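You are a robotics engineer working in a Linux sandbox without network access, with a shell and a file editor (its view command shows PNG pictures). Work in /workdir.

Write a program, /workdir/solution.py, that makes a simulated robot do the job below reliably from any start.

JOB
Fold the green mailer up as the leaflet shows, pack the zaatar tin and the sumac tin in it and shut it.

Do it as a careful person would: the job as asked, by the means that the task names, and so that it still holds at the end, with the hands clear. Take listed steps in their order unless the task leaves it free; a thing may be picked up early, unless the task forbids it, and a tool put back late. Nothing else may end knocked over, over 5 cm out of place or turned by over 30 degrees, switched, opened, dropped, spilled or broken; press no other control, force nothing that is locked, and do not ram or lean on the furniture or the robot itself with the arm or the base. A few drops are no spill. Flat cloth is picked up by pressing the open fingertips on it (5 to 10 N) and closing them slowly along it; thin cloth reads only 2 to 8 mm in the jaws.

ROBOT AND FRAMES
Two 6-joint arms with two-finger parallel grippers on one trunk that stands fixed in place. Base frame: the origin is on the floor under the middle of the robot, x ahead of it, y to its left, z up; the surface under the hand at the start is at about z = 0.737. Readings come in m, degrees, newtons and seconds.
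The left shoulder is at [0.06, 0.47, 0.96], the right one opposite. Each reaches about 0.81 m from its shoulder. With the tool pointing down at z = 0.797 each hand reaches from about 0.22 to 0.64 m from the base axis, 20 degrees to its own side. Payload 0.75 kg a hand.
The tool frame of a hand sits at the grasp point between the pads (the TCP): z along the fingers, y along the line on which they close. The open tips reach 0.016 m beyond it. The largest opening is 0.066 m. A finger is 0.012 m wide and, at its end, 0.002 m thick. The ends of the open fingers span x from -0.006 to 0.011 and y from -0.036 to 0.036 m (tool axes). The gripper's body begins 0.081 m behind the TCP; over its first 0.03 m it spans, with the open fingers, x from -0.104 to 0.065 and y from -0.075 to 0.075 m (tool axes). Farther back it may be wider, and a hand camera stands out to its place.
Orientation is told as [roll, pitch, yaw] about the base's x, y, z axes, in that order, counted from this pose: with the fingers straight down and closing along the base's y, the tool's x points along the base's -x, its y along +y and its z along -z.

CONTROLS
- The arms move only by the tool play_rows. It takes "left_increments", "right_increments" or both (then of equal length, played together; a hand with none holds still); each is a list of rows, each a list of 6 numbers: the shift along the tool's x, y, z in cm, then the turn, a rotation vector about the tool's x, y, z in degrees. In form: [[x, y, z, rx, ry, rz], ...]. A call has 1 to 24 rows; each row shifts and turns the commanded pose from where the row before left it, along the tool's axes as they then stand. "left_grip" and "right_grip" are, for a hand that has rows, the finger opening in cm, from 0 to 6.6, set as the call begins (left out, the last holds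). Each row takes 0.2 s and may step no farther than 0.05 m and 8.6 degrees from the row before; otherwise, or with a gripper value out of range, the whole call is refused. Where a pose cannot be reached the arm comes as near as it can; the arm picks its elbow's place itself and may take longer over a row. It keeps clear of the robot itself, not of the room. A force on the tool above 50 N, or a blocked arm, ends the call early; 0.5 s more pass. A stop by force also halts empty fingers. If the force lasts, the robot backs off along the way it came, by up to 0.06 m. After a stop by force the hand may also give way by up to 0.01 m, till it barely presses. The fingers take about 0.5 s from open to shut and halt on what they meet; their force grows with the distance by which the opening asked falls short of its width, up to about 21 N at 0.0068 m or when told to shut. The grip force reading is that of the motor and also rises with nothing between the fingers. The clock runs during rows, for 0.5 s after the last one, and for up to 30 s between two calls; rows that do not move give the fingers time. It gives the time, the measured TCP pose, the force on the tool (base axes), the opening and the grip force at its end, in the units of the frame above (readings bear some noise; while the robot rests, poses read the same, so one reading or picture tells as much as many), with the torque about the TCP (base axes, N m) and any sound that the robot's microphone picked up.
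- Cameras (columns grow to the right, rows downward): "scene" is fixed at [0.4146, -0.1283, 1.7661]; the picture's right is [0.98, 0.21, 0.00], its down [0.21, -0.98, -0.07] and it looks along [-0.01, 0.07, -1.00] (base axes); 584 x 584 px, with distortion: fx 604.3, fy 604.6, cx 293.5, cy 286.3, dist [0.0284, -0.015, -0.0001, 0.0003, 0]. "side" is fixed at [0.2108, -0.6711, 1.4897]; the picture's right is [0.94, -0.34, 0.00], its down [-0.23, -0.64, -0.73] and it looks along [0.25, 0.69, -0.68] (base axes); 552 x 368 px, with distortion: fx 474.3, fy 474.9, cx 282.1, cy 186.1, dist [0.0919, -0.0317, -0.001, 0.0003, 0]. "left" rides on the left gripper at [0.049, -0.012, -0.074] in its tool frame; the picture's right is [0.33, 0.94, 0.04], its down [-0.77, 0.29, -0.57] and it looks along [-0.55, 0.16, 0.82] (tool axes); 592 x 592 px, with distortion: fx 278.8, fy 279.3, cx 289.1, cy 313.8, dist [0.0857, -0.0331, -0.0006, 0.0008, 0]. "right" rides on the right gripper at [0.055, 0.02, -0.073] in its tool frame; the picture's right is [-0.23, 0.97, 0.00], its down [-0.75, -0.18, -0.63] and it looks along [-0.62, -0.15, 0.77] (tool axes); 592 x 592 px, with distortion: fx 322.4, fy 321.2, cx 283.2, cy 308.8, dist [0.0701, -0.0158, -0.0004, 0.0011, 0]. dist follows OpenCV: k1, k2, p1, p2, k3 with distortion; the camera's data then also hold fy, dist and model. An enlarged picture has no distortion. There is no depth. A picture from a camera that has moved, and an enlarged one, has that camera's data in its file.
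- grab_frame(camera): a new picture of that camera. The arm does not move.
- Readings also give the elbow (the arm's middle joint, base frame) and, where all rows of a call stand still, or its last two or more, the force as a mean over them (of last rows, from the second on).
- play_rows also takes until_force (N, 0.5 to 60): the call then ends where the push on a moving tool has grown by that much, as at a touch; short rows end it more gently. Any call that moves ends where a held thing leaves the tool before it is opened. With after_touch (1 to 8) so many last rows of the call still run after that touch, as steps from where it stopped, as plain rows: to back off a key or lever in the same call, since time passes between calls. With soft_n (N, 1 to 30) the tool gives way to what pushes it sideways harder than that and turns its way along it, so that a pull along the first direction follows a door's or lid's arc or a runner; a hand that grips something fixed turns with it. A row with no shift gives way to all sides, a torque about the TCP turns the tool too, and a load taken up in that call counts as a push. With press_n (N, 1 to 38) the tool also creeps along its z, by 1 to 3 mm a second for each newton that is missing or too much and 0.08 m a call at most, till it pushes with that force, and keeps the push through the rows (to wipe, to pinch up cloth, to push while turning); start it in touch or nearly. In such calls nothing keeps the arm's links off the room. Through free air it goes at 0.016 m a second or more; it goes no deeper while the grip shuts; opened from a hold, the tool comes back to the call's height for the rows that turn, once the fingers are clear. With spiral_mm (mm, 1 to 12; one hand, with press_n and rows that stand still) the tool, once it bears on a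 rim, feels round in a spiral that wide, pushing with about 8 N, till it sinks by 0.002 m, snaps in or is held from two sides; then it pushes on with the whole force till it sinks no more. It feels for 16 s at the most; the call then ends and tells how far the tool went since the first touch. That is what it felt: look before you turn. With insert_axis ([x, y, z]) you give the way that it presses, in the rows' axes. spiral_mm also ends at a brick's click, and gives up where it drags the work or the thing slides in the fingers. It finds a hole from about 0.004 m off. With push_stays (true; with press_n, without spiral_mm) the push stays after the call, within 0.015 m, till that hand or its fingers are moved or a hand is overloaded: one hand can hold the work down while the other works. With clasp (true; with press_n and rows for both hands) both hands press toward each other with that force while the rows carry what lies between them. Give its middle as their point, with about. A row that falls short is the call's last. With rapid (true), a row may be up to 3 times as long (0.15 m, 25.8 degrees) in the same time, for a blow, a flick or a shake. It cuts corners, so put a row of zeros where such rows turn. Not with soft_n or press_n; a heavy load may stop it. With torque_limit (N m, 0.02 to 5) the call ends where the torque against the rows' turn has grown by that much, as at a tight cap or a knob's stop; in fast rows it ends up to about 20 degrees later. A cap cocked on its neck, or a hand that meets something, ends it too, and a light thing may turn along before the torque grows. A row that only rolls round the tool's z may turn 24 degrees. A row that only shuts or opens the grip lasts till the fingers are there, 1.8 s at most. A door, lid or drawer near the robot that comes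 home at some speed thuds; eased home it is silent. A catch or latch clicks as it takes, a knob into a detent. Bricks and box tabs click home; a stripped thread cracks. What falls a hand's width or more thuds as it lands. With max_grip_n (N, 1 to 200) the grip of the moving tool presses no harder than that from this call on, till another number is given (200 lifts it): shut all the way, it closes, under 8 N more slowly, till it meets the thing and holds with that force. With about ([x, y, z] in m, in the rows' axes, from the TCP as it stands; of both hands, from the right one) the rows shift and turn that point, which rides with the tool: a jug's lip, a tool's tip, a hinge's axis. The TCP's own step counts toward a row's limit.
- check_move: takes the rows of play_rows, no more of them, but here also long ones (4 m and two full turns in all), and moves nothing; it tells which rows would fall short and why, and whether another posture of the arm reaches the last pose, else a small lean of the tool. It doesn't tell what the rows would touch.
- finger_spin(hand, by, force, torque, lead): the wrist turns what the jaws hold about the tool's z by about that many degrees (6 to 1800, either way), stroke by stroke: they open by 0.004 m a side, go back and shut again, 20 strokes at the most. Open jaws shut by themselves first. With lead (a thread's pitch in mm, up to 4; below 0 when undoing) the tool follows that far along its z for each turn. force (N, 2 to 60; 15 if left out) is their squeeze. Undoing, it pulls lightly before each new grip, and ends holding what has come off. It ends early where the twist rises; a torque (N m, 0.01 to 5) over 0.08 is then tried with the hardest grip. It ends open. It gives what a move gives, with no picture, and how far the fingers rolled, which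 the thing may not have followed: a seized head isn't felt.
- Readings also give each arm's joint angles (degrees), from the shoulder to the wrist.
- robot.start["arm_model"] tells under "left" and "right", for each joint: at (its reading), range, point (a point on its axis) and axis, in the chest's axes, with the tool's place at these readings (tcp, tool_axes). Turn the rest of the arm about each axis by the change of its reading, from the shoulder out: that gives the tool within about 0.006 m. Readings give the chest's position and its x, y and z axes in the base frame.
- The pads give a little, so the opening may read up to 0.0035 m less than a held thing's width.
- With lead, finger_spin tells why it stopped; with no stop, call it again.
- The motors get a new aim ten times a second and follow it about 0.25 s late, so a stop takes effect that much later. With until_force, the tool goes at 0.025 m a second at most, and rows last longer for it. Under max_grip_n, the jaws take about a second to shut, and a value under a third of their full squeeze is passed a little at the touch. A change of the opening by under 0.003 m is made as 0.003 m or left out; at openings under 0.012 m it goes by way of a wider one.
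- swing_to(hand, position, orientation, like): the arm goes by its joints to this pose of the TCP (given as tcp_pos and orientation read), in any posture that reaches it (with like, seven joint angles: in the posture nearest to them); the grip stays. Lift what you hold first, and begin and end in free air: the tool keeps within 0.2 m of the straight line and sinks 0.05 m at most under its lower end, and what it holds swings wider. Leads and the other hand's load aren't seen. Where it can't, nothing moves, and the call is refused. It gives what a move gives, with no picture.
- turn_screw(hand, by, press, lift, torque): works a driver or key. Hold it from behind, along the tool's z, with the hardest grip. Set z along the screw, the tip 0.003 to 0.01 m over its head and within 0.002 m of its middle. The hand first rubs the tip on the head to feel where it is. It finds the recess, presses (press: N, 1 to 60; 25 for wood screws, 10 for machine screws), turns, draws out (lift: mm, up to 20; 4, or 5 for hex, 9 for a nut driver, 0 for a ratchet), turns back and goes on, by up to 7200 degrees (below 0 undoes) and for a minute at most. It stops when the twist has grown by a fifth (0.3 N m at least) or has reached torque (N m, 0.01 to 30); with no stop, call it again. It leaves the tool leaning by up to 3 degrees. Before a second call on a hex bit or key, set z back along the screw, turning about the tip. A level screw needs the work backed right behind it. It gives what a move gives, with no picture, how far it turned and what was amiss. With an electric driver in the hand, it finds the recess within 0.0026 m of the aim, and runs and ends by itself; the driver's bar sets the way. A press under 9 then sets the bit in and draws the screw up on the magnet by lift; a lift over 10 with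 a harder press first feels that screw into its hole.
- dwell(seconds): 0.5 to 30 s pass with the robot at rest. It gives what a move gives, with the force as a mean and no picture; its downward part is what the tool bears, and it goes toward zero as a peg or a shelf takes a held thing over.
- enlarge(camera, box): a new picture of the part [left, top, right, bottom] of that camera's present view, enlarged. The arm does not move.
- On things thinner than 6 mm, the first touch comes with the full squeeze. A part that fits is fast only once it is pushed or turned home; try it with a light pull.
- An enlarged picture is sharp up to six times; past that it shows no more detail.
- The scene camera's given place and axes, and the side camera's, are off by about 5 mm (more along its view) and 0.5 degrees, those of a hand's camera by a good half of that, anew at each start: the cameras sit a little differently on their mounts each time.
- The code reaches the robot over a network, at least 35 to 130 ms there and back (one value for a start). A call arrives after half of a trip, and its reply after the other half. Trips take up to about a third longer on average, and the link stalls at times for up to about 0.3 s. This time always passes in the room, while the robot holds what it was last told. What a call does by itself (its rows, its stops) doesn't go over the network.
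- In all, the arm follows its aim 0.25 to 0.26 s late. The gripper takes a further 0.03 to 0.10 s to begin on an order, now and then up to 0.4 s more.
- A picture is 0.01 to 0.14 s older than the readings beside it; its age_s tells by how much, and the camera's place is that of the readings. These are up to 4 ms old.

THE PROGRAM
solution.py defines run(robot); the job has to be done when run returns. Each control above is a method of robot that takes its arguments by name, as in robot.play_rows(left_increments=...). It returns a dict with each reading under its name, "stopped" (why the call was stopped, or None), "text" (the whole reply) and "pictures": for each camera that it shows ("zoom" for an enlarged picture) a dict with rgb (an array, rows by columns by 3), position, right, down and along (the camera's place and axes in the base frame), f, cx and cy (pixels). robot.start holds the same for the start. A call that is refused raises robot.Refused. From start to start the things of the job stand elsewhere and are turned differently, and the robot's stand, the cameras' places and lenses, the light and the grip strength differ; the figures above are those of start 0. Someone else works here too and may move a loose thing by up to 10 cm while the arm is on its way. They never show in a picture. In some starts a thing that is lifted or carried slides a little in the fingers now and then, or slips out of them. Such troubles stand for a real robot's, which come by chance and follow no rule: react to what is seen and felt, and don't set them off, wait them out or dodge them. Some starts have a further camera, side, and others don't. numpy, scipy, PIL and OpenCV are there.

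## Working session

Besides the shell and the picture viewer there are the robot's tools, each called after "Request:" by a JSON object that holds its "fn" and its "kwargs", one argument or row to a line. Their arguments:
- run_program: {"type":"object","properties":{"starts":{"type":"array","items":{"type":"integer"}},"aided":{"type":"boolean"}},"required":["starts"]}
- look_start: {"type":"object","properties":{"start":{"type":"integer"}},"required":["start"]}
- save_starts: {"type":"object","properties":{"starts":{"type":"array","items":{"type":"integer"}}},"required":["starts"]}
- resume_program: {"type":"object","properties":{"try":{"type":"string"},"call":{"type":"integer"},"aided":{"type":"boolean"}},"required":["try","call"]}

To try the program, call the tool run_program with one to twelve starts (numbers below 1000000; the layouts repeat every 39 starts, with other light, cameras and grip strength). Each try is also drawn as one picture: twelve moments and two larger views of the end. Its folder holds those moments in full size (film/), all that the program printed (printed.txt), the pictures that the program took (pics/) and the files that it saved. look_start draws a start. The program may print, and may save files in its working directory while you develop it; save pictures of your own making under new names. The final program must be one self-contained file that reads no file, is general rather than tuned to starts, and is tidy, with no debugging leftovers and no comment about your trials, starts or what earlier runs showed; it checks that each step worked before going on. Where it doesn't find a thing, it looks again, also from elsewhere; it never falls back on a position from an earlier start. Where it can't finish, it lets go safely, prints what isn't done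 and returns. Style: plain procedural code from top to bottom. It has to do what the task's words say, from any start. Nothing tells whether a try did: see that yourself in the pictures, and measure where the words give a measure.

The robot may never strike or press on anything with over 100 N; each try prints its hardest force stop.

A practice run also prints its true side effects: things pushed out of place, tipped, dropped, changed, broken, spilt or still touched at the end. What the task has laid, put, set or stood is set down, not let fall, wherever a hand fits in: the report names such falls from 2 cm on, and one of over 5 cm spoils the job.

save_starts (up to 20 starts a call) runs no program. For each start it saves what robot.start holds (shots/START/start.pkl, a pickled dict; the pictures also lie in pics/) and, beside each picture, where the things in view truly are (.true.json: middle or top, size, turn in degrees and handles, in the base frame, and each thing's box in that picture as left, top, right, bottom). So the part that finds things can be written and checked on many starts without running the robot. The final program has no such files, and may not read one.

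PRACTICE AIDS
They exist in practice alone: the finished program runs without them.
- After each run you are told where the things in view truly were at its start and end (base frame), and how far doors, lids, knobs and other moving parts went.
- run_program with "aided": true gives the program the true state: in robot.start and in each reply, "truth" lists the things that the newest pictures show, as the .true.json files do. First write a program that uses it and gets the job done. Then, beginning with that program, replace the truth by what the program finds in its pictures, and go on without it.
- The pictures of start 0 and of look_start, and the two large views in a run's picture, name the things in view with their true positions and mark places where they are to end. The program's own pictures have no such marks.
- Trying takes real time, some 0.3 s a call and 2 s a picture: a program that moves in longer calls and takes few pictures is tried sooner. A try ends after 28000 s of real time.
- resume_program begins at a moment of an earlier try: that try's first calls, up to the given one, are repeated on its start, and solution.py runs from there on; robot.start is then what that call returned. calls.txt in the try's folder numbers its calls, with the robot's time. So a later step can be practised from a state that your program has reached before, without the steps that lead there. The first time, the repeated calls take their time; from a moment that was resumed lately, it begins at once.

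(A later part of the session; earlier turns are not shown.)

```bash
cd /workdir && cat src/a_arm.py src/b_box.py
```

```text
"""Folds the green mailer, packs the two tins in it and shuts it.

Lengths are in mm, angles in degrees, forces in N. A hand is named by its side: +1 left, -1 right.
A hand's pose has the tool's axes and lies between the fingertips. Poses of the work are given in
the mailer's frame: origin in the middle of its bottom, x toward the lid, y to the left, z up.
"""
import re
from contextlib import suppress

import cv2
import numpy as np
from scipy.ndimage import map_coordinates
from scipy.optimize import least_squares
from scipy.spatial.transform import Rotation

S = {}  # all that is known of the robot and the work


class Failed(Exception):
    """A step could not be done."""


def check(holds, trouble):
    if not holds:
        raise Failed(trouble)


# ---------------------------------------------------------------- geometry

def cos(angle):
    return np.cos(np.radians(angle))


def sin(angle):
    return np.sin(np.radians(angle))


def rot(axes, angles):
    return Rotation.from_euler(axes, angles, degrees=True).as_matrix()


def pose(point=(0, 0, 0), axes=np.eye(3)):
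    T = np.eye(4)
    T[:3, :3], T[:3, 3] = axes, point
    return T


def twist(x):
    """The pose made of a shift x[:3] and a rotation vector x[3:]."""
    return pose(x[:3], Rotation.from_rotvec(x[3:6], degrees=True).as_matrix())


def difference(A, B):
    """The twist that leads from A to B, in the axes of A."""
    D = np.linalg.inv(A) @ B
    return np.r_[D[:3, 3], Rotation.from_matrix(D[:3, :3]).as_rotvec(degrees=True)]


def apply(T, points):
    return np.asarray(points) @ T[:3, :3].T + T[:3, 3]


def shifted(T, x=0, y=0, z=0):
    return pose((x, y, z)) @ T


def back_off(T, distance):
    return T @ pose((0, 0, -distance))


def mirrored(T, side):
    """A pose laid out for the left side, taken to the given side."""
    M = np.diag([1.0, side, 1, 1])
    return M @ T @ M


def heading(T):
    return np.degrees(np.arctan2(T[1, 0], T[0, 0]))


# ---------------------------------------------------------------- the arms

HAND = {1: "left", -1: "right"}
DOWN = np.diag([-1.0, 1, -1])
TIP = pose((2.5, 0, 16))
UPPER_ARM, FOREARM, WRIST = np.array([59.55, 0, 300]), 300, 199.7
JOINT_LOW = np.array([-174, -103, 3, -174, 8, -174])
JOINT_HIGH = np.array([174, 69.5, 177, 174, 125, 174])
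STIFFNESS = np.array([1.5, 5.9, 5.5, 0.3, 1.7, 0.25])  # N m per degree
HULL = [(x, y * g, z) for x, y, z in ((-35, 75, -86), (30, 75, -86), (66, 32, -76), (-107, 25, -100)) for g in HAND]
FRICTION = np.array([0.14, 0.18, 0.42, 0.1, 0.2, 0.11])  # degrees by which a joint trails


def shoulder(side):
    return np.array([60.0, 470 * side, 960])


def forward(side, q):
    """The hand's pose (base frame) at the joint angles q."""
    waist = rot("z", q[0])
    forearm = waist @ rot("y", q[1] + q[2] - 90)
    R = forearm @ rot("XYX", q[3:]) @ rot("y", 90)
    elbow = shoulder(side) + waist @ rot("y", q[1]) @ UPPER_ARM
    return pose(elbow + forearm[:, 0] * FOREARM + R[:, 2] * WRIST, R) @ TIP


def inverse(side, T):
    """The joint angles for a pose of the hand (base frame)."""
    w = apply(T @ np.linalg.inv(TIP), (0, 0, -WRIST)) - shoulder(side)
    out, far, upper = np.hypot(w[0], w[1]), np.linalg.norm(w), np.linalg.norm(UPPER_ARM)
    rise = np.arctan2(w[2], out) + np.arccos(np.clip((upper**2 + far**2 - FOREARM**2) / (2 * upper * far), -1, 1))
    waist = np.degrees(np.arctan2(w[1], w[0]))
    lift = 90 - np.degrees(rise + np.arctan2(UPPER_ARM[0], UPPER_ARM[2]))
    dip = np.degrees(np.arctan2(upper * np.sin(rise) - w[2], out - upper * np.cos(rise)))
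    wrist = Rotation.from_matrix(rot("ZY", [waist, dip]).T @ T[:3, :3] @ rot("y", -90))
    return np.r_[waist, lift, dip + 90 - lift, wrist.as_euler("XYX", degrees=True)]


def body_room(T):
    """How far the gripper's body keeps off the trunk, allowing for a push that lowers it."""
    return (apply(T, HULL)[:, ::2] - (188, 852)).max(1).min()


def in_reach(side, T):
    q = inverse(side, T)
    return abs(forward(side, q) - T).max() < 0.1 and min(*(q - JOINT_LOW), *(JOINT_HIGH - q), body_room(T)) > 0


def reachable(side, T):
    """The pose itself (base frame), or else the least leaning of it that the arm reaches."""
    def leaning(x):
        return T @ twist(np.r_[0, 0, 0, x])

    def excess(x):
        q = inverse(side, leaning(x))
        stretch = np.linalg.norm(apply(leaning(x) @ np.linalg.inv(TIP), (0, 0, -WRIST)) - shoulder(side)) - 598
        limits = np.r_[q - JOINT_HIGH, JOINT_LOW - q, stretch, -body_room(leaning(x))]
        return np.r_[x / 30, np.maximum(limits + 0.5, 0)]

    x = np.zeros(3) if in_reach(side, T) else least_squares(excess, np.zeros(3), diff_step=1e-3).x
    if np.linalg.norm(x) > 25 or not in_reach(side, leaning(x)):
        raise Failed(f"the {HAND[side]} arm does not reach")
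    return leaning(x)


def between(side, A, B, part):
    """A pose on the straight way from A to B (base frame), on which the wrist never winds past its ends."""
    q = (1 - part) * inverse(side, A) + part * inverse(side, B)
    return pose((1 - part) * A[:3, 3] + part * B[:3, 3], forward(side, q)[:3, :3])


def lead(side, q, moving, force):
    """By how much the soft joints must be led to stand at q and push with that force at the tips."""
    waist = rot("z", q[0])
    forearm = waist @ rot("YX", [q[1] + q[2] - 90, q[3]])
    along = (forearm @ rot("y", q[4]))[:, 0]
    elbow = shoulder(side) + waist @ rot("y", q[1]) @ UPPER_ARM
    wrist = elbow + forearm[:, 0] * FOREARM
    axes = np.array([waist[:, 2], waist[:, 1], waist[:, 1], forearm[:, 0], forearm[:, 1], along])
    pivots = np.array([shoulder(side), shoulder(side), elbow, wrist, wrist, wrist])

    def torques(point, push):
        return (np.cross(point - pivots, push) * axes).sum(1) / 1000

    weight = (torques(0.3 * shoulder(side) + 0.7 * elbow, (0, 0, 7.85)) * [0, 1, 0, 0, 0, 0]
              + torques((elbow + wrist) / 2, (0, 0, 7.35)) + torques(wrist + along * 100, (0, 0, 7.35)))
    sag = weight * [0, 0.15, 0.25, 0, 0, 0] + [0, 0, 0, 0, 0.2, 0]
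    drag = moving * (FRICTION + abs(weight) * [0, 0.085, 0, 0, 0, 0])
    return sag + drag + torques(forward(side, q)[:3, 3], force) / STIFFNESS


def read_pose(side):
    reply, name = S["reply"], HAND[side]
    return pose(np.array(reply[name + "_tcp_pos"]) * 1000, rot("xyz", reply[name + "_orientation"]) @ DOWN) @ TIP


def joints(side):
    """The true joint angles: the readings with their calibrated offsets."""
    return inverse(side, read_pose(side)) + S["offsets"][side]


def here(side):
    """Where the hand is, in the mailer's frame."""
    return np.linalg.inv(S["box"]) @ forward(side, joints(side))


def aimed(side):
    """Where the hand was last sent, in the mailer's frame."""
    return np.linalg.inv(S["box"]) @ S["aim"][side]


def opening(side):
    return S["reply"][HAND[side] + "_grip_width"] * 1000


def pin(side):
    """Makes an arm's command known by swinging it there. It is not known well at the start or after a stop."""
    if side in S["adrift"]:
        tcp, name = S["command"][side] @ np.linalg.inv(TIP), HAND[side]
        angles = Rotation.from_matrix(tcp[:3, :3] @ DOWN).as_euler("xyz", degrees=True)
        with suppress(S["robot"].Refused):
            S["reply"] = S["robot"].swing_to(hand=name, position=(tcp[:3, 3] / 1000).tolist(), orientation=angles.tolist(),
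                                             like=S["reply"][name + "_joint angles"])
            S["adrift"].remove(side)


def guess_commands():
    """The robot holds its arms where they have come to stand."""
    for side in HAND:
        q = inverse(side, read_pose(side))
        S["command"][side] = forward(side, q + 0.75 * lead(side, q, 0, (0, 0, 0)))
    S["adrift"] = set(HAND)


def play(commands, grip):
    """Sends lists of commanded poses (base frame) as rows, after checking that none falls short."""
    while any(commands.values()):
        rows = {}
        for side, poses in commands.items():
            chain = np.array([S["command"][side]] + poses[:24]) @ np.linalg.inv(TIP)
            rows[HAND[side] + "_increments"] = [(difference(A, B) * [0.1, 0.1, 0.1, 1, 1, 1]).tolist()
                                                for A, B in zip(chain, chain[1:])]
        verdict = S["robot"].check_move(**rows)["text"]
        if "short" in verdict:
            raise Failed(verdict)
        grips = {HAND[side] + "_grip": float(width) / 10 for side, width in grip.items()}
        S["reply"] = S["robot"].play_rows(**rows, **grips)
        S["clicks"] += str(S["reply"].get("heard")).count("click")
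        stopped = S["reply"]["stopped"]
        if not stopped:
            S["command"].update({side: poses[:24][-1] for side, poses in commands.items()})
            commands = {side: poses[24:] for side, poses in commands.items()}
            continue
        standing = dict(S["command"])
        guess_commands()
        show('STOP', HAND)  # DEV
        if "left the tool" not in stopped:
            for side in HAND:
                S["aim"][side], S["force"][side] = forward(side, joints(side)), np.zeros(3)
            raise Failed(stopped)
        # Card that springs away from between the fingers also ends a call: take it up where it ended.
        done = int(re.search(r"\d+", stopped).group()) - 1
        count = max(map(len, commands.values()))
        commands = {side: commands.get(side, [standing[side]] * count)[done:] for side in HAND}


def move(paths, step=25, grip=None, force=None, rest=1):
    """Moves the hands through poses {side: pose or list}, at most step mm a row.

    force {side: vector or list} is what the tips are to push with at those poses.
    """
    paths = {side: [reachable(side, S["box"] @ T) for T in np.reshape(path, (-1, 4, 4))] for side, path in paths.items()}
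    count = max(map(len, paths.values()))
    pushes = {side: np.broadcast_to((force or {}).get(side, 0.0), (count, 3)) @ S["box"][:3, :3].T for side in paths}
    before = {side: joints(side) for side in paths}
    commands = {side: [] for side in paths}
    aim, push = dict(S["aim"]), dict(S["force"])
    for i in range(count):
        ways = {side: difference(aim[side], paths[side][i]) for side in paths}
        rows = max(max(np.linalg.norm(way[:3]) / step, np.linalg.norm(way[3:]) / min(6, step),
                       np.linalg.norm(pushes[side][i] - push[side]) / 8) for side, way in ways.items())
        rows = max(1, int(np.ceil(rows)))
        for side in paths:
            for part in np.arange(1, rows + 1) / rows:
                q = inverse(side, reachable(side, between(side, aim[side], paths[side][i], part)))
                change, before[side] = q - before[side], q
                S["moving"][side] = np.where(abs(change) > 0.03, np.sign(change), S["moving"][side])
                ahead = lead(side, q, S["moving"][side], push[side] + (pushes[side][i] - push[side]) * part)
                commands[side].append(forward(side, q + ahead - S["offsets"][side]))
            aim[side], push[side] = paths[side][i], pushes[side][i]
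    chain = {side: [S["command"][side]] for side in paths}
    for targets in zip(*commands.values()):
        ways = [difference(chain[side][-1], T) for side, T in zip(paths, targets)]
        rows = 1 + int(max(max(np.linalg.norm(way[:3]) / 48, np.linalg.norm(way[3:]) / 8.4) for way in ways))
        for side, way in zip(paths, ways):
            chain[side] += [chain[side][-1] @ twist(way * (j + 1) / rows) for j in range(rows)]
    play({side: poses[1:] + poses[-1:] * rest for side, poses in chain.items()}, grip or {})
    S["aim"], S["force"] = aim, push


def tool(point, lean=0, toward=0, spin=0):
    """Tips at point, the hand leaning toward that azimuth; at spin 0 the fingers close along y."""
    return pose(point, rot("ZYZ", [toward, lean, spin - toward]) @ DOWN)


def touch_down(poses, newtons):
    """Sets the fingertips {side: pose} down on what lies there. Gives the poses in which they bear.

    The joints give by up to a millimetre for each newton, so the push also finds a surface that lies lower.
    """
    move(poses, force={side: (0, 0, newtons / 2) for side in poses}, rest=0)
    move({side: [T] * 5 for side, T in poses.items()},
         force={side: [(0, 0, z * newtons) for z in (0.2, -0.1, -0.4, -0.7, -1)] for side in poses})
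    for _ in range(5):
        found = {side: pose(here(side)[:3, 3], T[:3, :3]) for side, T in poses.items()}
        move(found, force={side: (0, 0, -newtons) for side in poses}, rest=0)
        if max((found[side] - here(side))[2, 3] for side in poses) < 1.2:
            break
        log('sinks', [(found[side] - here(side))[2, 3].round(1) for side in poses])  # DEV
    return found


def begin(robot):
    S.update(robot=robot, reply=robot.start, box=pose(), table=742, model=card_model())
    S.update(angles={}, locked=[], tins={}, cameras={}, clicks=0)
    for key in ("offsets", "mount", "moving"):
        S[key] = {side: np.zeros(6) for side in HAND}
    S["force"] = {side: np.zeros(3) for side in HAND}
    S["aim"], S["command"] = {side: read_pose(side) for side in HAND}, {}
    guess_commands()


def slide(paths, newtons):
    """Draws what lies under the pressing fingertips along these paths, and makes up for what it trails."""
    force = {}
    for side, path in paths.items():
        way = (path[-1] - path[0])[:3, 3]
        # An arm that stretches digs in if it meets more friction than it is led for, one that pulls if it meets less.
        stretches = way @ (path[0][:3, 3] - apply(np.linalg.inv(S["box"]), shoulder(side))) > 0
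        force[side] = ((0.6 if stretches else 0.3) * way / (np.linalg.norm(way) + 2) - (0, 0, 1)) * newtons
    move(paths, 10, force=force)
    if len(paths) == 1:
        move({side: shifted(path[-1], *(path[-1] - here(side))[:2, 3])}, 5, force=force)


def lift_off(sides, height):
    """Takes the push away, then lifts the hands."""
    move({side: [here(side), shifted(here(side), z=8), shifted(aimed(side), z=height)] for side in sides}, rest=0)


def work(side, path, step=25, grip=None, force=(0, 0, 0), rest=1):
    """Moves one hand through poses laid out for the left side. A hand that holds the work down leans against its push."""
    paths, forces = {side: mirrored(np.reshape(path, (-1, 4, 4)), side)}, {side: np.array(force) * (1, side, 1)}
    holds = S["force"][-side] @ S["aim"][-side][:3, 2] > 16
    if holds and (forces[side][..., :2].any() or S["force"][-side][:2].any()):
        paths[-side] = [aimed(-side)] * len(paths[side])
        forces[-side] = forces[side] * (-0.6, -0.6, 0) + S["force"][-side] * (0, 0, 1)
    move(paths, step, None if grip is None else {side: grip}, forces, rest)


def hold_down(side, T, newtons=25, grip=40, height=70):
    """One hand comes down on the card at a pose laid out for the left side and stays pressing."""
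    work(side, [shifted(T, z=height), shifted(T, z=15)], 35, grip, rest=0)
    touch_down({side: mirrored(T, side)}, newtons)


# ---------------------------------------------------------------- the mailer

def symmetric(half):
    return half + [(x, -y) for x, y in half[::-1]]


CARD, BOARD, TIN = 3.0, 10, 28  # thicknesses
TINS = ("zaatar", "sumac")
EAR = [(0, 3.5), (51, 3.5), (55, 7), (55, 37.5), (30.5, 51), (0, 53.5)]
WING = [(0, 2), (11.8, 5), (20.8, 12), (30.3, 23), (38.1, 36), (46.1, 52.5), (46.1, 92), (0, 108.5)]

# Each panel: its parent, its crease's place and heading in the parent's frame, and its outline in
# its own frame, in which x runs away from the crease and z points into the finished box.
PANELS = {
    "bottom": (None, (0, 0), 0, symmetric([(59, 93.2), (-59, 93.2)])),
    "front": ("bottom", (-59, 0), 180, symmetric([(44.4, 2.8), (47.2, 7.8), (55, 11), (55, 90), (0, 90)])),
    "back": ("bottom", (59, 0), 0, symmetric([(55, 90), (0, 90)])),
    "lid": ("back", (55, 0), 0, symmetric([(115, 82.3), (0, 82.3)])),
    "tuck": ("lid", (115, 0), 0,
             symmetric([(49.3, 55.6), (47.6, 64), (42.9, 71.2), (35.7, 75.9), (27.3, 77.6), (0, 77.6)])),
}
for g in HAND:
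    PANELS["outer", g] = ("bottom", (0, 93.2 * g), 90 * g, symmetric([(55.1, 60.5), (0, 60.5)]))
    PANELS["top", g] = (("outer", g), (55.1, 0), 0, symmetric([(6.9, 56.2), (0, 56.5)]))
    PANELS["inner", g] = (("top", g), (6.9, 0), 0, symmetric([(53.1, 53.5), (0, 56.2)]))
    PANELS["front ear", g] = ("front", (0, -90 * g), -90 * g, [(x, y * g) for x, y in EAR][::g])
    PANELS["back ear", g] = ("back", (0, 90 * g), 90 * g, [(x, -y * g) for x, y in EAR][::-g])
    PANELS["wing", g] = ("lid", (0, 82.2 * g), 90 * g, [(x, -y * g) for x, y in WING][::-g])
SIDE_WALL = [("outer", 1), ("top", 1), ("inner", 1)]
WALLS = ["front", "back", ("front ear", 1), ("back ear", 1)] + SIDE_WALL
LID = ["lid", "tuck", ("wing", 1)]


def panels(angles):
    """The frames of all panels in the mailer's frame, with the creases at these angles."""
    frames = {None: np.eye(4)}
    for name, (parent, (x, y), turn, _) in PANELS.items():
        c, s, C, Z = cos(turn), sin(turn), cos(angles.get(name, 0)), sin(angles.get(name, 0))
        frames[name] = frames[parent] @ [[c * C, -s, -c * Z, x], [s * C, c, -s * Z, y], [Z, 0, C, 0], [0, 0, 0, 1]]
    return frames


def crease(name, angles):
    """The frame of a panel as it would lie unfolded."""
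    return panel(name, {**angles, name: 0})


def panel(name, angles):
    return panels(angles)[name]


def pad(hinge, angle, point, rise, slant, gap, flip=1, turn=0):
    """The hand with the end of its outer pad at a point of a panel that stands at angle about hinge.

    The hand itself stands at the angle rise about the hinge, slants along it and is turned about the
    upright. The fingers are gap apart; flip is the direction along the hinge in which the camera sits.
    """
    z = -np.array([cos(rise) * cos(slant), sin(slant), sin(rise) * cos(slant)])
    y = -flip * np.array([-sin(rise), 0, cos(rise)])
    axes = rot("z", turn) @ np.c_[np.cross(y, z), y, z]
    return hinge @ pose(rot("y", -angle) @ point, axes) @ pose((0, -flip * gap / 2, 0))
```

```bash
cd /workdir && cat src/g_main.py src/f_shut.py
```

```text
# ---------------------------------------------------------------- the job, step by step

def lift_panel(side, name, rest, push, *how):
    """Prises a panel up, harder each time, till its edge stays off the table; rest holds the angles to be expected then."""
    for more in (0, 1, 2, 0, 2):
        if as_left(side)[name] < 0.55 * rest[name]:
            prise_up(side, name, push + more, *how)
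            look(side, rest)
    check(as_left(side)[name] >= 0.55 * rest[name], "the card does not come off the table")


def slide_blank(x, tolerance):
    """Brings the blank that far ahead; far to the right it is turned a little, which suits the right wrist."""
    goal = level((x, *S["box"][1:3, 3], -2 - S["box"][1, 3] / 17))
    for _ in range(3):
        if not close_to(goal, tolerance, 5):
            drag_blank(goal)
            look(1), look(-1)
    check(close_to(goal, tolerance, 5), "the blank does not slide to its place")


def lift_back_wall():
    slide_blank(305, 20)
    hold_down(1, tool((-30, 65, 4), 28, 90, -90), 30)
    look(-1)
    lift_panel(-1, "back", {"back": 12}, 8, 1.5, (158, 98), {"back": 44}, 22, 30, 1, 22, (80, 90))
    work(-1, push_over(-1, "back", (158, 98), 22, 40, 1, 10, (75, 92), 88, 9, 2), 20)
    check(look(-1, {"back": 36})["back"] > 25, "the back wall fell back")
    lift_off([1], 110)


def crease_back_wall():
    slide_blank(394, 12)
    hold_down(1, tool((-5, 180, 4), 28, 90, -90), 30, 60)
    work(-1, push_over(-1, "back", (158, 98), 25, 40, 1, 10, (80, 92), 142, 20, 2), 20)
    check(look(-1, {"back": 68})["back"] > 55, "the back wall fell back")
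    lift_off([1], 110)


def raise_front_wall():
    """Ends with the right hand holding the wall upright."""
    if S["angles"]["front"] > 36:
        return hold_front(-1)
    ear, over = ("front ear", 1), tool((-30, 150, 120), 27, 90, 90)
    work(1, over, 40)
    hold_down(1, tool((-9, 35, 4), 27, 90, 90), 32, 44)
    if look(-1)["front"] < 13:
        lift_panel(-1, ear, {ear: 20}, 6, 2, (55, 21), {ear: 45}, 0, 50, 1, 0, (84, 102))
        lift_by_ear(-1, 8, 1)
        check(look(-1, {"front": 21, ear: 32})["front"] >= 13, "the front wall fell back")
    push_over(-1, "front", (55, -47), -16, 44, 1, 0, (82, 90), 86, 12, 5)
    upright = pinching("front", 90, (25, -52), -20, 1, {})
    pinch(-1, upright)
    work(-1, upright, force=(0, 0, -20))
    S["angles"]["front"] = 90
    lift_off([1], 110)
    work(1, over, 40)


def keep_front(side):
    """Sees to it that this hand holds the front wall, and has the other one look."""
    if opening(side) >= 7:
        hold_front(side, 25 + 5 * bool(S["locked"]))
    look(-side)


def fold_ears(side):
    if S["angles"]["back"] < 57 and S["angles"]["back ear", side] < 24:
        keep_front(1)
        work(-1, push_over(-1, "back", (158, 98), 25, 40, 1, 10, (80, 92), 96, 20, 1), 20)
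        check(look(-1, {"back": 65})["back"] > 45, "the back wall fell back")
    keep_front(-side)
    for wall, goal, rest, posture in (("back", 75, 35, (46, 108, -85)), ("back", 172, 88, (26, 150, -152)),
                                      ("front", 168, 90, (21, 90, -160))):
        ear = (wall + " ear", 1)
        for _ in range(2):
            if as_left(side)[ear] < rest - 11:
                sweep_ear(side, wall, goal, posture)
                look(side, {ear: rest, "back": S["angles"]["back"]})
        check(as_left(side)[ear] >= rest - 15, f"the {wall} ear does not stay folded")


def lift_side_wall(side):
    outer, top, inner = SIDE_WALL
    keep_front(-side)
    if as_left(side)[outer] < 30:
        lift_panel(side, inner, {top: 4, inner: 17}, 8, 3, (53.1, 16), {top: 24, inner: 34}, 0, 60, -1, 0, (84, 96))
        raise_side(side)
        check(look(side, {outer: 46, top: 7, inner: 36}, VIEWS[::-1])[outer] >= 30, "the side wall fell back")


def lock_side_wall(side):
    outer, top, inner = SIDE_WALL
    if S["locked"]:
        keep_front(-side)
    else:
        hold_front(side, 33, 12)
        look(-side)
        hold_ears(-side)
        let_go(side)
        angles = look(side, {"front": 90, "back": 87})
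        check(min(angles["front"], angles["back"]) > 76, "the walls are not held upright")
    iron_top(side)
    look(side, {outer: 50, top: 46, inner: 45}, VIEWS[::-1])
    S["clicks"], caught = 0, False
    for _ in range(3):
        if not caught:
            together = roll_in(side)
            rest = (90, 90, 90) if S["clicks"] else (50, 50, 60)
            caught = look(side, dict(zip(SIDE_WALL, rest)), VIEWS[::-1])[outer] > 76 and together
    check(caught, "the tabs did not catch")
    S["locked"] += as_left(side, dict.fromkeys(WALLS))
    S["angles"].update(dict.fromkeys(S["locked"], 90))
    if opening(-side) >= 7:
        lift_off([-side], 100)
        look(-side, {("front ear", 1): 90, ("back ear", 1): 87})


def centre_box():
    keep_front(-1)
    carry(-1, level((375, 0, S["box"][2, 3], 0)))
    let_go(-1)
    look(-1)
    park(-1)


def pack(name):
    look(1)
    if not in_mailer(find_tin(name)):
        pack_tin(name)


def fold_lid():
    look(-1)
    lid = look(1)["lid"]
    if lid < 36:
        fold_wings()
    else:
        work(1, [shifted(on_lid(lid), 20, 80, 60), shifted(on_lid(lid), 10, 0, 30)], 35, 0, rest=0)
        work(1, [on_lid(lid), on_lid(52)], 8, force=(0, 0, -2))
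    bend_tuck()
    press_lid()
    for side in (-1, 1):
        angles = look(side, {"lid": 54, "tuck": 50}, LID_VIEWS)
    check(angles["lid"] > 42 and angles["tuck"] > 25, "the lid does not stay half shut")


def close_lid():
    if S["angles"]["lid"] <= 42:
        fold_lid()
    if S["angles"]["lid"] <= 80:
        shut_lid()
    angles = look(1, {"lid": 90, "tuck": 90}, LID_VIEWS)
    check(angles["lid"] > 80 and min(angles["wing", 1], angles["wing", -1]) > 70, "the lid sprang open")
    S["locked"] = list(PANELS)


def push_box_aside():
    """The open left fingers push the shut mailer to the right till the board's place is free."""
    goal = right_edge(board_home()) - 135
    if S["box"][1, 3] > goal + 15:
        path = [tool((0, y, 24), 26, 90, 90) for y in np.linspace(120, 101 + goal - S["box"][1, 3], 6)]
        park(-1)
        work(1, [shifted(path[0], y=10, z=100), shifted(path[0], z=20)], 35, 66, rest=0)
        work(1, path, 8)
        work(1, [shifted(path[-1], y=15), shifted(path[-1], y=50, z=100)], 20, rest=0)
        S["box"] = S["box"] @ pose((0, goal - S["box"][1, 3], 0))
    park(1)
    look(-1)
    check(S["box"][1, 3] < goal + 30, "the mailer does not slide aside")
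    park(-1)


def put_board_back():
    S.update(box=pose(), angles={}, tins={})
    way = np.zeros(3)
    for _ in range(4):
        ends = apply(S["board"], [(-30, 0, 0), (30, 0, 0)])
        find_board([ends + way * part for part in np.linspace(1, 0, 1 + int(np.linalg.norm(way) / 40))])
        way = (board_home() - S["board"])[:3, 3] * (1, 1, 0)
        turn = (heading(board_home()) - heading(S["board"]) + 90) % 180 - 90
        log('home',way,round(turn))  # DEV
        if np.linalg.norm(way) < 20 and abs(turn) < 15:
            return park(1)
        slide_board(way, turn)
    raise Failed("the board does not slide back")


def withdraw():
    """Both hands let go and rise clear of the work."""
    for side in sorted(HAND, key=lambda side: -S["force"][side][2]):
        start = here(side)
        if start[2, 3] < 145 or opening(side) < 60:
            move({side: start}, grip={side: min(66, opening(side) + 12)}, rest=2)
            move({side: [shifted(back_off(start, 25), z=12), shifted(back_off(start, 45), y=20 * side, z=80)]}, 12, rest=0)


def attempt(step, *arguments):
    """Does a step. Where it fails, the hands let go and look again, and it is begun anew."""
    for again in (True, True, False):
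        try:
            return step(*arguments)
        except Failed as trouble:
            failed(step, trouble)  # DEV
            if not again:
                raise
        withdraw()
        if S["angles"]:
            names, views = (LID, LID_VIEWS + VIEWS[:1]) if step in (fold_lid, close_lid) else (WALLS, VIEWS[::-1])
            for side in HAND:
                locked = as_left(side, dict.fromkeys(S["locked"]))
                look(side, {name: as_left(side)[name] for name in names if name not in locked}, views)


STEPS = [("making room for the blank", make_room),
         ("truing the arms", calibrate),
         ("lifting the back wall", lift_back_wall),
         ("creasing the back wall", crease_back_wall),
         ("raising the front wall", raise_front_wall),
         ("folding the left ears", fold_ears, 1),
         ("folding the right ears", fold_ears, -1),
         ("raising the right side wall", lift_side_wall, -1),
         ("locking the right side wall", lock_side_wall, -1),
         ("raising the left side wall", lift_side_wall, 1),
         ("locking the left side wall", lock_side_wall, 1),
         ("bringing the box to the middle", centre_box),
         ("packing the zaatar tin", pack, "zaatar"),
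         ("packing the sumac tin", pack, "sumac"),
         ("folding the wings and the tuck flap", fold_lid),
         ("shutting the lid", close_lid),
         ("pushing the mailer off the board's place", push_box_aside),
         ("putting the board back", put_board_back)]


def run(robot):
    begin(robot)
    for done, (_, step, *arguments) in enumerate(STEPS):
        if not stage(robot, done): continue  # DEV
        try:
            attempt(step, *arguments)
        except (Failed, robot.Refused) as trouble:
            print(f"Stopped: {trouble}. Not done:", ", ".join(title for title, *_ in STEPS[done:][:2]))  # DEV [:2]
            try:
                withdraw()
            except (Failed, robot.Refused):
                print("The hands could not be taken clear.")
            return


# ---------------------------------------------------------------- packing and shutting

def carry(side, goal):
    """The hand that holds the mailer slides it to goal (base frame)."""
    way = difference(S["box"], goal)
    move({side: [twist(way * part) @ aimed(side) for part in np.linspace(0, 1, 5)]}, 12, force={side: (0, 0, -2)})
    S["box"] = goal


def grasping(top, turn=0):
    """The left hand round a tin whose top is there (mailer's frame)."""
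    return level((*top, turn)) @ tool((2, 0, -17), 15, 180, 180)


def take_tin(name):
    """Grips a tin where its neighbour and the trunk leave room. Gives the hand's pose."""
    top, other = (apply(np.linalg.inv(S["box"]), S["tins"][which]) for which in (name, TINS[name == TINS[0]]))

    def ease(turn):
        T = grasping(top, turn)
        fingers = apply(T, [(x, y, -12) for x in (-10, 10) for y in (-40, 40)])
        room = min(np.linalg.norm((fingers - other)[:, :2], axis=1).min() - 29, 20)
        return room - abs(turn - 60) / 20 - 100 * (not all(in_reach(1, S["box"] @ shifted(T, z=z)) for z in (0, 70)))

    turn = max(range(0, 281, 10), key=ease)
    work(1, [shifted(grasping(top, turn), z=z) for z in (70, 45)], 35, 66, rest=2)
    seen = ring_middle(hand_picture(1), S["tins"][name])
    log('tin', name, turn, None if seen is None else seen - S["tins"][name])  # DEV
    check(seen is not None and np.linalg.norm(seen - S["tins"][name]) < 8, f"the {name} tin has been moved")
    pick = grasping(apply(np.linalg.inv(S["box"]), seen), turn)
    work(1, [shifted(pick, z=38), shifted(pick, z=26)], 6)
    show('above', [1])  # DEV
    pick = shifted(pick, *0.7 * (aimed(1) - here(1))[:2, 3])
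    work(1, shifted(pick, z=6), 6)
    show('at', [1])  # DEV
    check(here(1)[2, 3] < pick[2, 3] + 12, f"a finger has come down on the {name} tin")
    work(1, pick, 6)
    work(1, pick, grip=0, rest=4)
    show(('grip', opening(1)), [1])  # DEV
    check(opening(1) > 42, f"the fingers missed the {name} tin")
    return pick


def set_tin_down(place):
    work(1, shifted(place, z=8), 6, rest=0)
    down = touch_down({1: shifted(place, z=2)}, 8)[1]
    show(('down', opening(1)), [1])  # DEV
    check(opening(1) > 42, "the tin slipped out of the fingers")
    work(1, down, grip=min(66, opening(1) + 9), rest=3)
    work(1, [back_off(down, 25), back_off(down, 110)], 12, rest=0)


def pack_tin(name):
    """Takes a tin from where it stands, carries it low and sets it down in the mailer's free half."""
    other = S["tins"][TINS[name == TINS[0]]]
    taken = apply(np.linalg.inv(S["box"]), other)[1] if in_mailer(other) else 33
    top = np.array([6, np.clip(taken - np.copysign(70, taken), -48, 48), CARD / 2 + TIN])
    pick, place = take_tin(name), grasping(top)
    beside = shifted(place, -25, 150 - top[1])
    try:
        work(1, [shifted(pick, z=40), shifted(beside, z=45)], 20, rest=0)
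        check(opening(1) > 42, "the tin slipped out of the fingers")
        work(1, [shifted(beside, 0, -10, 74), shifted(place, -20, 40 - top[1], 74), shifted(place, -4, 0, 30)], 20)
    except Failed:
        if opening(1) > 42:
            work(1, [shifted(here(1), z=30), shifted(pick, z=75), shifted(pick, z=30)], 20)
            set_tin_down(pick)
        raise
    show(('over', opening(1)), [1])  # DEV
    set_tin_down(place)
    S["tins"][name] = apply(S["box"], top)


def fold_wings():
    """Both hands fold the wings in, and lower the lid till the side walls keep them.

    The right hand keeps its wing pinched and carries the lid; the left one makes room and only leans a pad on its wing.
    """
    name, angles = ("wing", 1), dict(S["angles"])

    def at(side, wing, lid=angles["lid"], rise=None, gap=CARD):
        hinge, slant = crease(name, {**angles, "lid": lid}), -62 if side > 0 else -78
        return mirrored(pad(hinge, wing, (28, -82, -CARD / 2), rise or wing, slant, gap) @ pose((6, 0, 0)), side)

    def leaning(lid):
        return shifted(at(1, 98, rise=42, gap=22), *(at(1, 98, lid) - at(1, 98))[:3, 3])

    start = {side: angles["wing", side] for side in HAND}
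    for distances, step, grip, rest in (((90, 35), 35, 24, 0), ((0,), 8, 24, 1), ((0,), 8, 0, 4)):
        move({side: [back_off(at(side, start[side]), d) for d in distances] for side in HAND},
             step, dict.fromkeys(HAND, grip), rest=rest)
    zshow(('pinch', opening(1), opening(-1)), 0)  # DEV
    for left, right in ((45, 35), (102, 35), (58, 58), (46, 98)):
        goal = {1: left, -1: right}
        move({side: [at(side, a) for a in np.linspace(start[side], goal[side], 7)[1:]] for side in HAND},
             force=dict.fromkeys(HAND, (0, 0, -4)), rest=0)
        start = goal
    zshow((left, right), 0)  # DEV
    move({1: leaning(angles["lid"]), -1: at(-1, 98)}, 6, {1: 22}, {1: (0, -3, -1), -1: (0, 0, -8)})
    zshow('fork', 0)  # DEV
    lids = np.linspace(angles["lid"], 36, 9)
    move({1: [leaning(lid) for lid in lids], -1: [at(-1, 98, lid) for lid in lids]}, 6, force={1: (0, -3, -1), -1: (-1, 0, -9)})
    zshow(36, 0)  # DEV
    work(1, [shifted(leaning(36), y=8), shifted(back_off(leaning(36), 20), y=25), shifted(on_lid(50), 0, 110, 40)], 15, rest=0)
    last = at(-1, 90, 50)
    move({-1: [at(-1, 92, 43), last]}, 6, force={-1: (0, 0, -6)}, rest=0)
    work(1, [shifted(on_lid(50), 10, 0, 30), on_lid(48)], 15, 0, rest=0)
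    work(1, on_lid(50), force=(-1, 0, -4))
    move({-1: last}, grip={-1: 16}, rest=2)
    zshow('open', 0)  # DEV
    move({-1: [back_off(last, 26), shifted(back_off(last, 26), y=-45), shifted(last, 0, -100, 60)]}, 12, rest=0)
    work(1, [on_lid(lid) for lid in (56, 62, 68)], 8, force=(0, 0, -7))
    zshow('down', 1)  # DEV
    work(1, [on_lid(lid) for lid in (62, 56, 52)], 8, force=(0, 0, -2))


def on_lid(lid):
    return tool(apply(panel("lid", {"back": 90, "lid": lid}), (70, 35, -CARD)), 20, 90, 90)


def bend_tuck():
    """While the left hand bears on the lid, the right one takes the tuck flap by its side and twists it round its crease."""
    angles = look(-1, {"lid": 52, ("wing", 1): 88, ("wing", -1): 88})

    def at(tuck):
        return pinching("tuck", tuck, (32, 65), 80, -1, angles)

    def twist_through(tucks, shares):
        move({1: [on_lid(52)] * len(tucks), -1: [mirrored(at(tuck), -1) for tuck in tucks]},
             force={1: [(0, 0, -2 - 4 * share) for share in shares], -1: [(0, 0, 4 * share) for share in shares]})

    work(-1, [back_off(at(angles["tuck"]), distance) for distance in (80, 30)], 35, 26, rest=0)
    pinch(-1, at(angles["tuck"]))
    twist_through(np.linspace(angles["tuck"], 104, 12), np.minimum(np.arange(12) / 2, 1))
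    zshow('twisted', 0)  # DEV
    twist_through(np.linspace(104, 52, 6), np.linspace(1, 0, 6))
    work(-1, at(52), grip=16, rest=2)
    work(-1, [back_off(at(52), 30), shifted(back_off(at(52), 70), z=50)], 15, rest=0)


def press_lid():
    """The left fingertips press the lid so low that the wings' friction keeps it half shut, and leave it."""
    work(1, [on_lid(lid) for lid in (58, 64, 70, 76)], 8, force=(0, 0, -8))
    zshow('deep', 1)  # DEV
    work(1, [on_lid(lid) for lid in (70, 64, 58, 52)], 8, force=(0, 0, -2), rest=0)
    work(1, [shifted(on_lid(52), 5, 0, 20), shifted(on_lid(52), 20, 80, 60)], 15, rest=0)


def shut_lid():
    """The right hand backs the mailer. One left finger leads the tuck flap inside the front wall, the other presses the lid."""
    angles, gap = dict(S["angles"]), 45
    backing = tool((63, 16, 46), 56, 68, -112)

    def astride(lid, tuck):
        return pad(crease("tuck", {**angles, "lid": lid}), tuck, (34, -6, -CARD / 2), -33, 14, -gap)

    def follow(path, newtons, down):
        push = np.array([(-cos(lid + tuck), 0, -sin(lid + tuck)) for lid, tuck in path]) * np.reshape(newtons, (-1, 1))
        move({1: [astride(*both) for both in path], -1: [mirrored(backing, -1)] * len(path)}, 4,
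             force={1: push - (0, 0, down), -1: push * (-0.8, 0, 0)})

    start, bent = (angles["lid"], angles["tuck"]), (55, 120)
    work(-1, [shifted(backing, 10, 60, 90), shifted(backing, 10, 0, 30)], 35, 0, rest=0)
    work(-1, [shifted(backing, 10), backing], 8)
    work(1, [shifted(astride(*start), 0, 60, 50), shifted(astride(*start), z=20)], 35, gap, rest=0)
    zshow('backed', 0)  # DEV
    follow(np.linspace(start, bent, 12), np.minimum(np.arange(12) * 0.7, 5), 0)
    zshow('bent', 0)  # DEV
    follow(np.linspace(bent, (72, 114), 4)[1:], 4, 6)
    zshow('low', 0)  # DEV
    follow([(72, 114)], 4, 6 + np.clip((here(1) - aimed(1))[2, 3], 0, 8))
    zshow('in', 0)  # DEV

    def pressing(lid):
        point = apply(panel("lid", {**angles, "lid": lid}), (80, -6, -CARD / 2))
        return pad(pose(point), 0, (0, 0, 0), np.interp(lid, (72, 78, 90), (118, 92, 84)), 14, gap)

    move({1: [pressing(lid) for lid in (74, 78, 84, 90)], -1: [mirrored(backing, -1)] * 4}, 3, force={1: (0, 0, -8)})
    work(1, pressing(90), force=(0, 0, -18))
    zshow('home', 1)  # DEV
    work(-1, [shifted(backing, 10), shifted(backing, 10, 0, 30), shifted(backing, 10, 90, 80)], 20, rest=0)
    lift_off([1], 100)
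```

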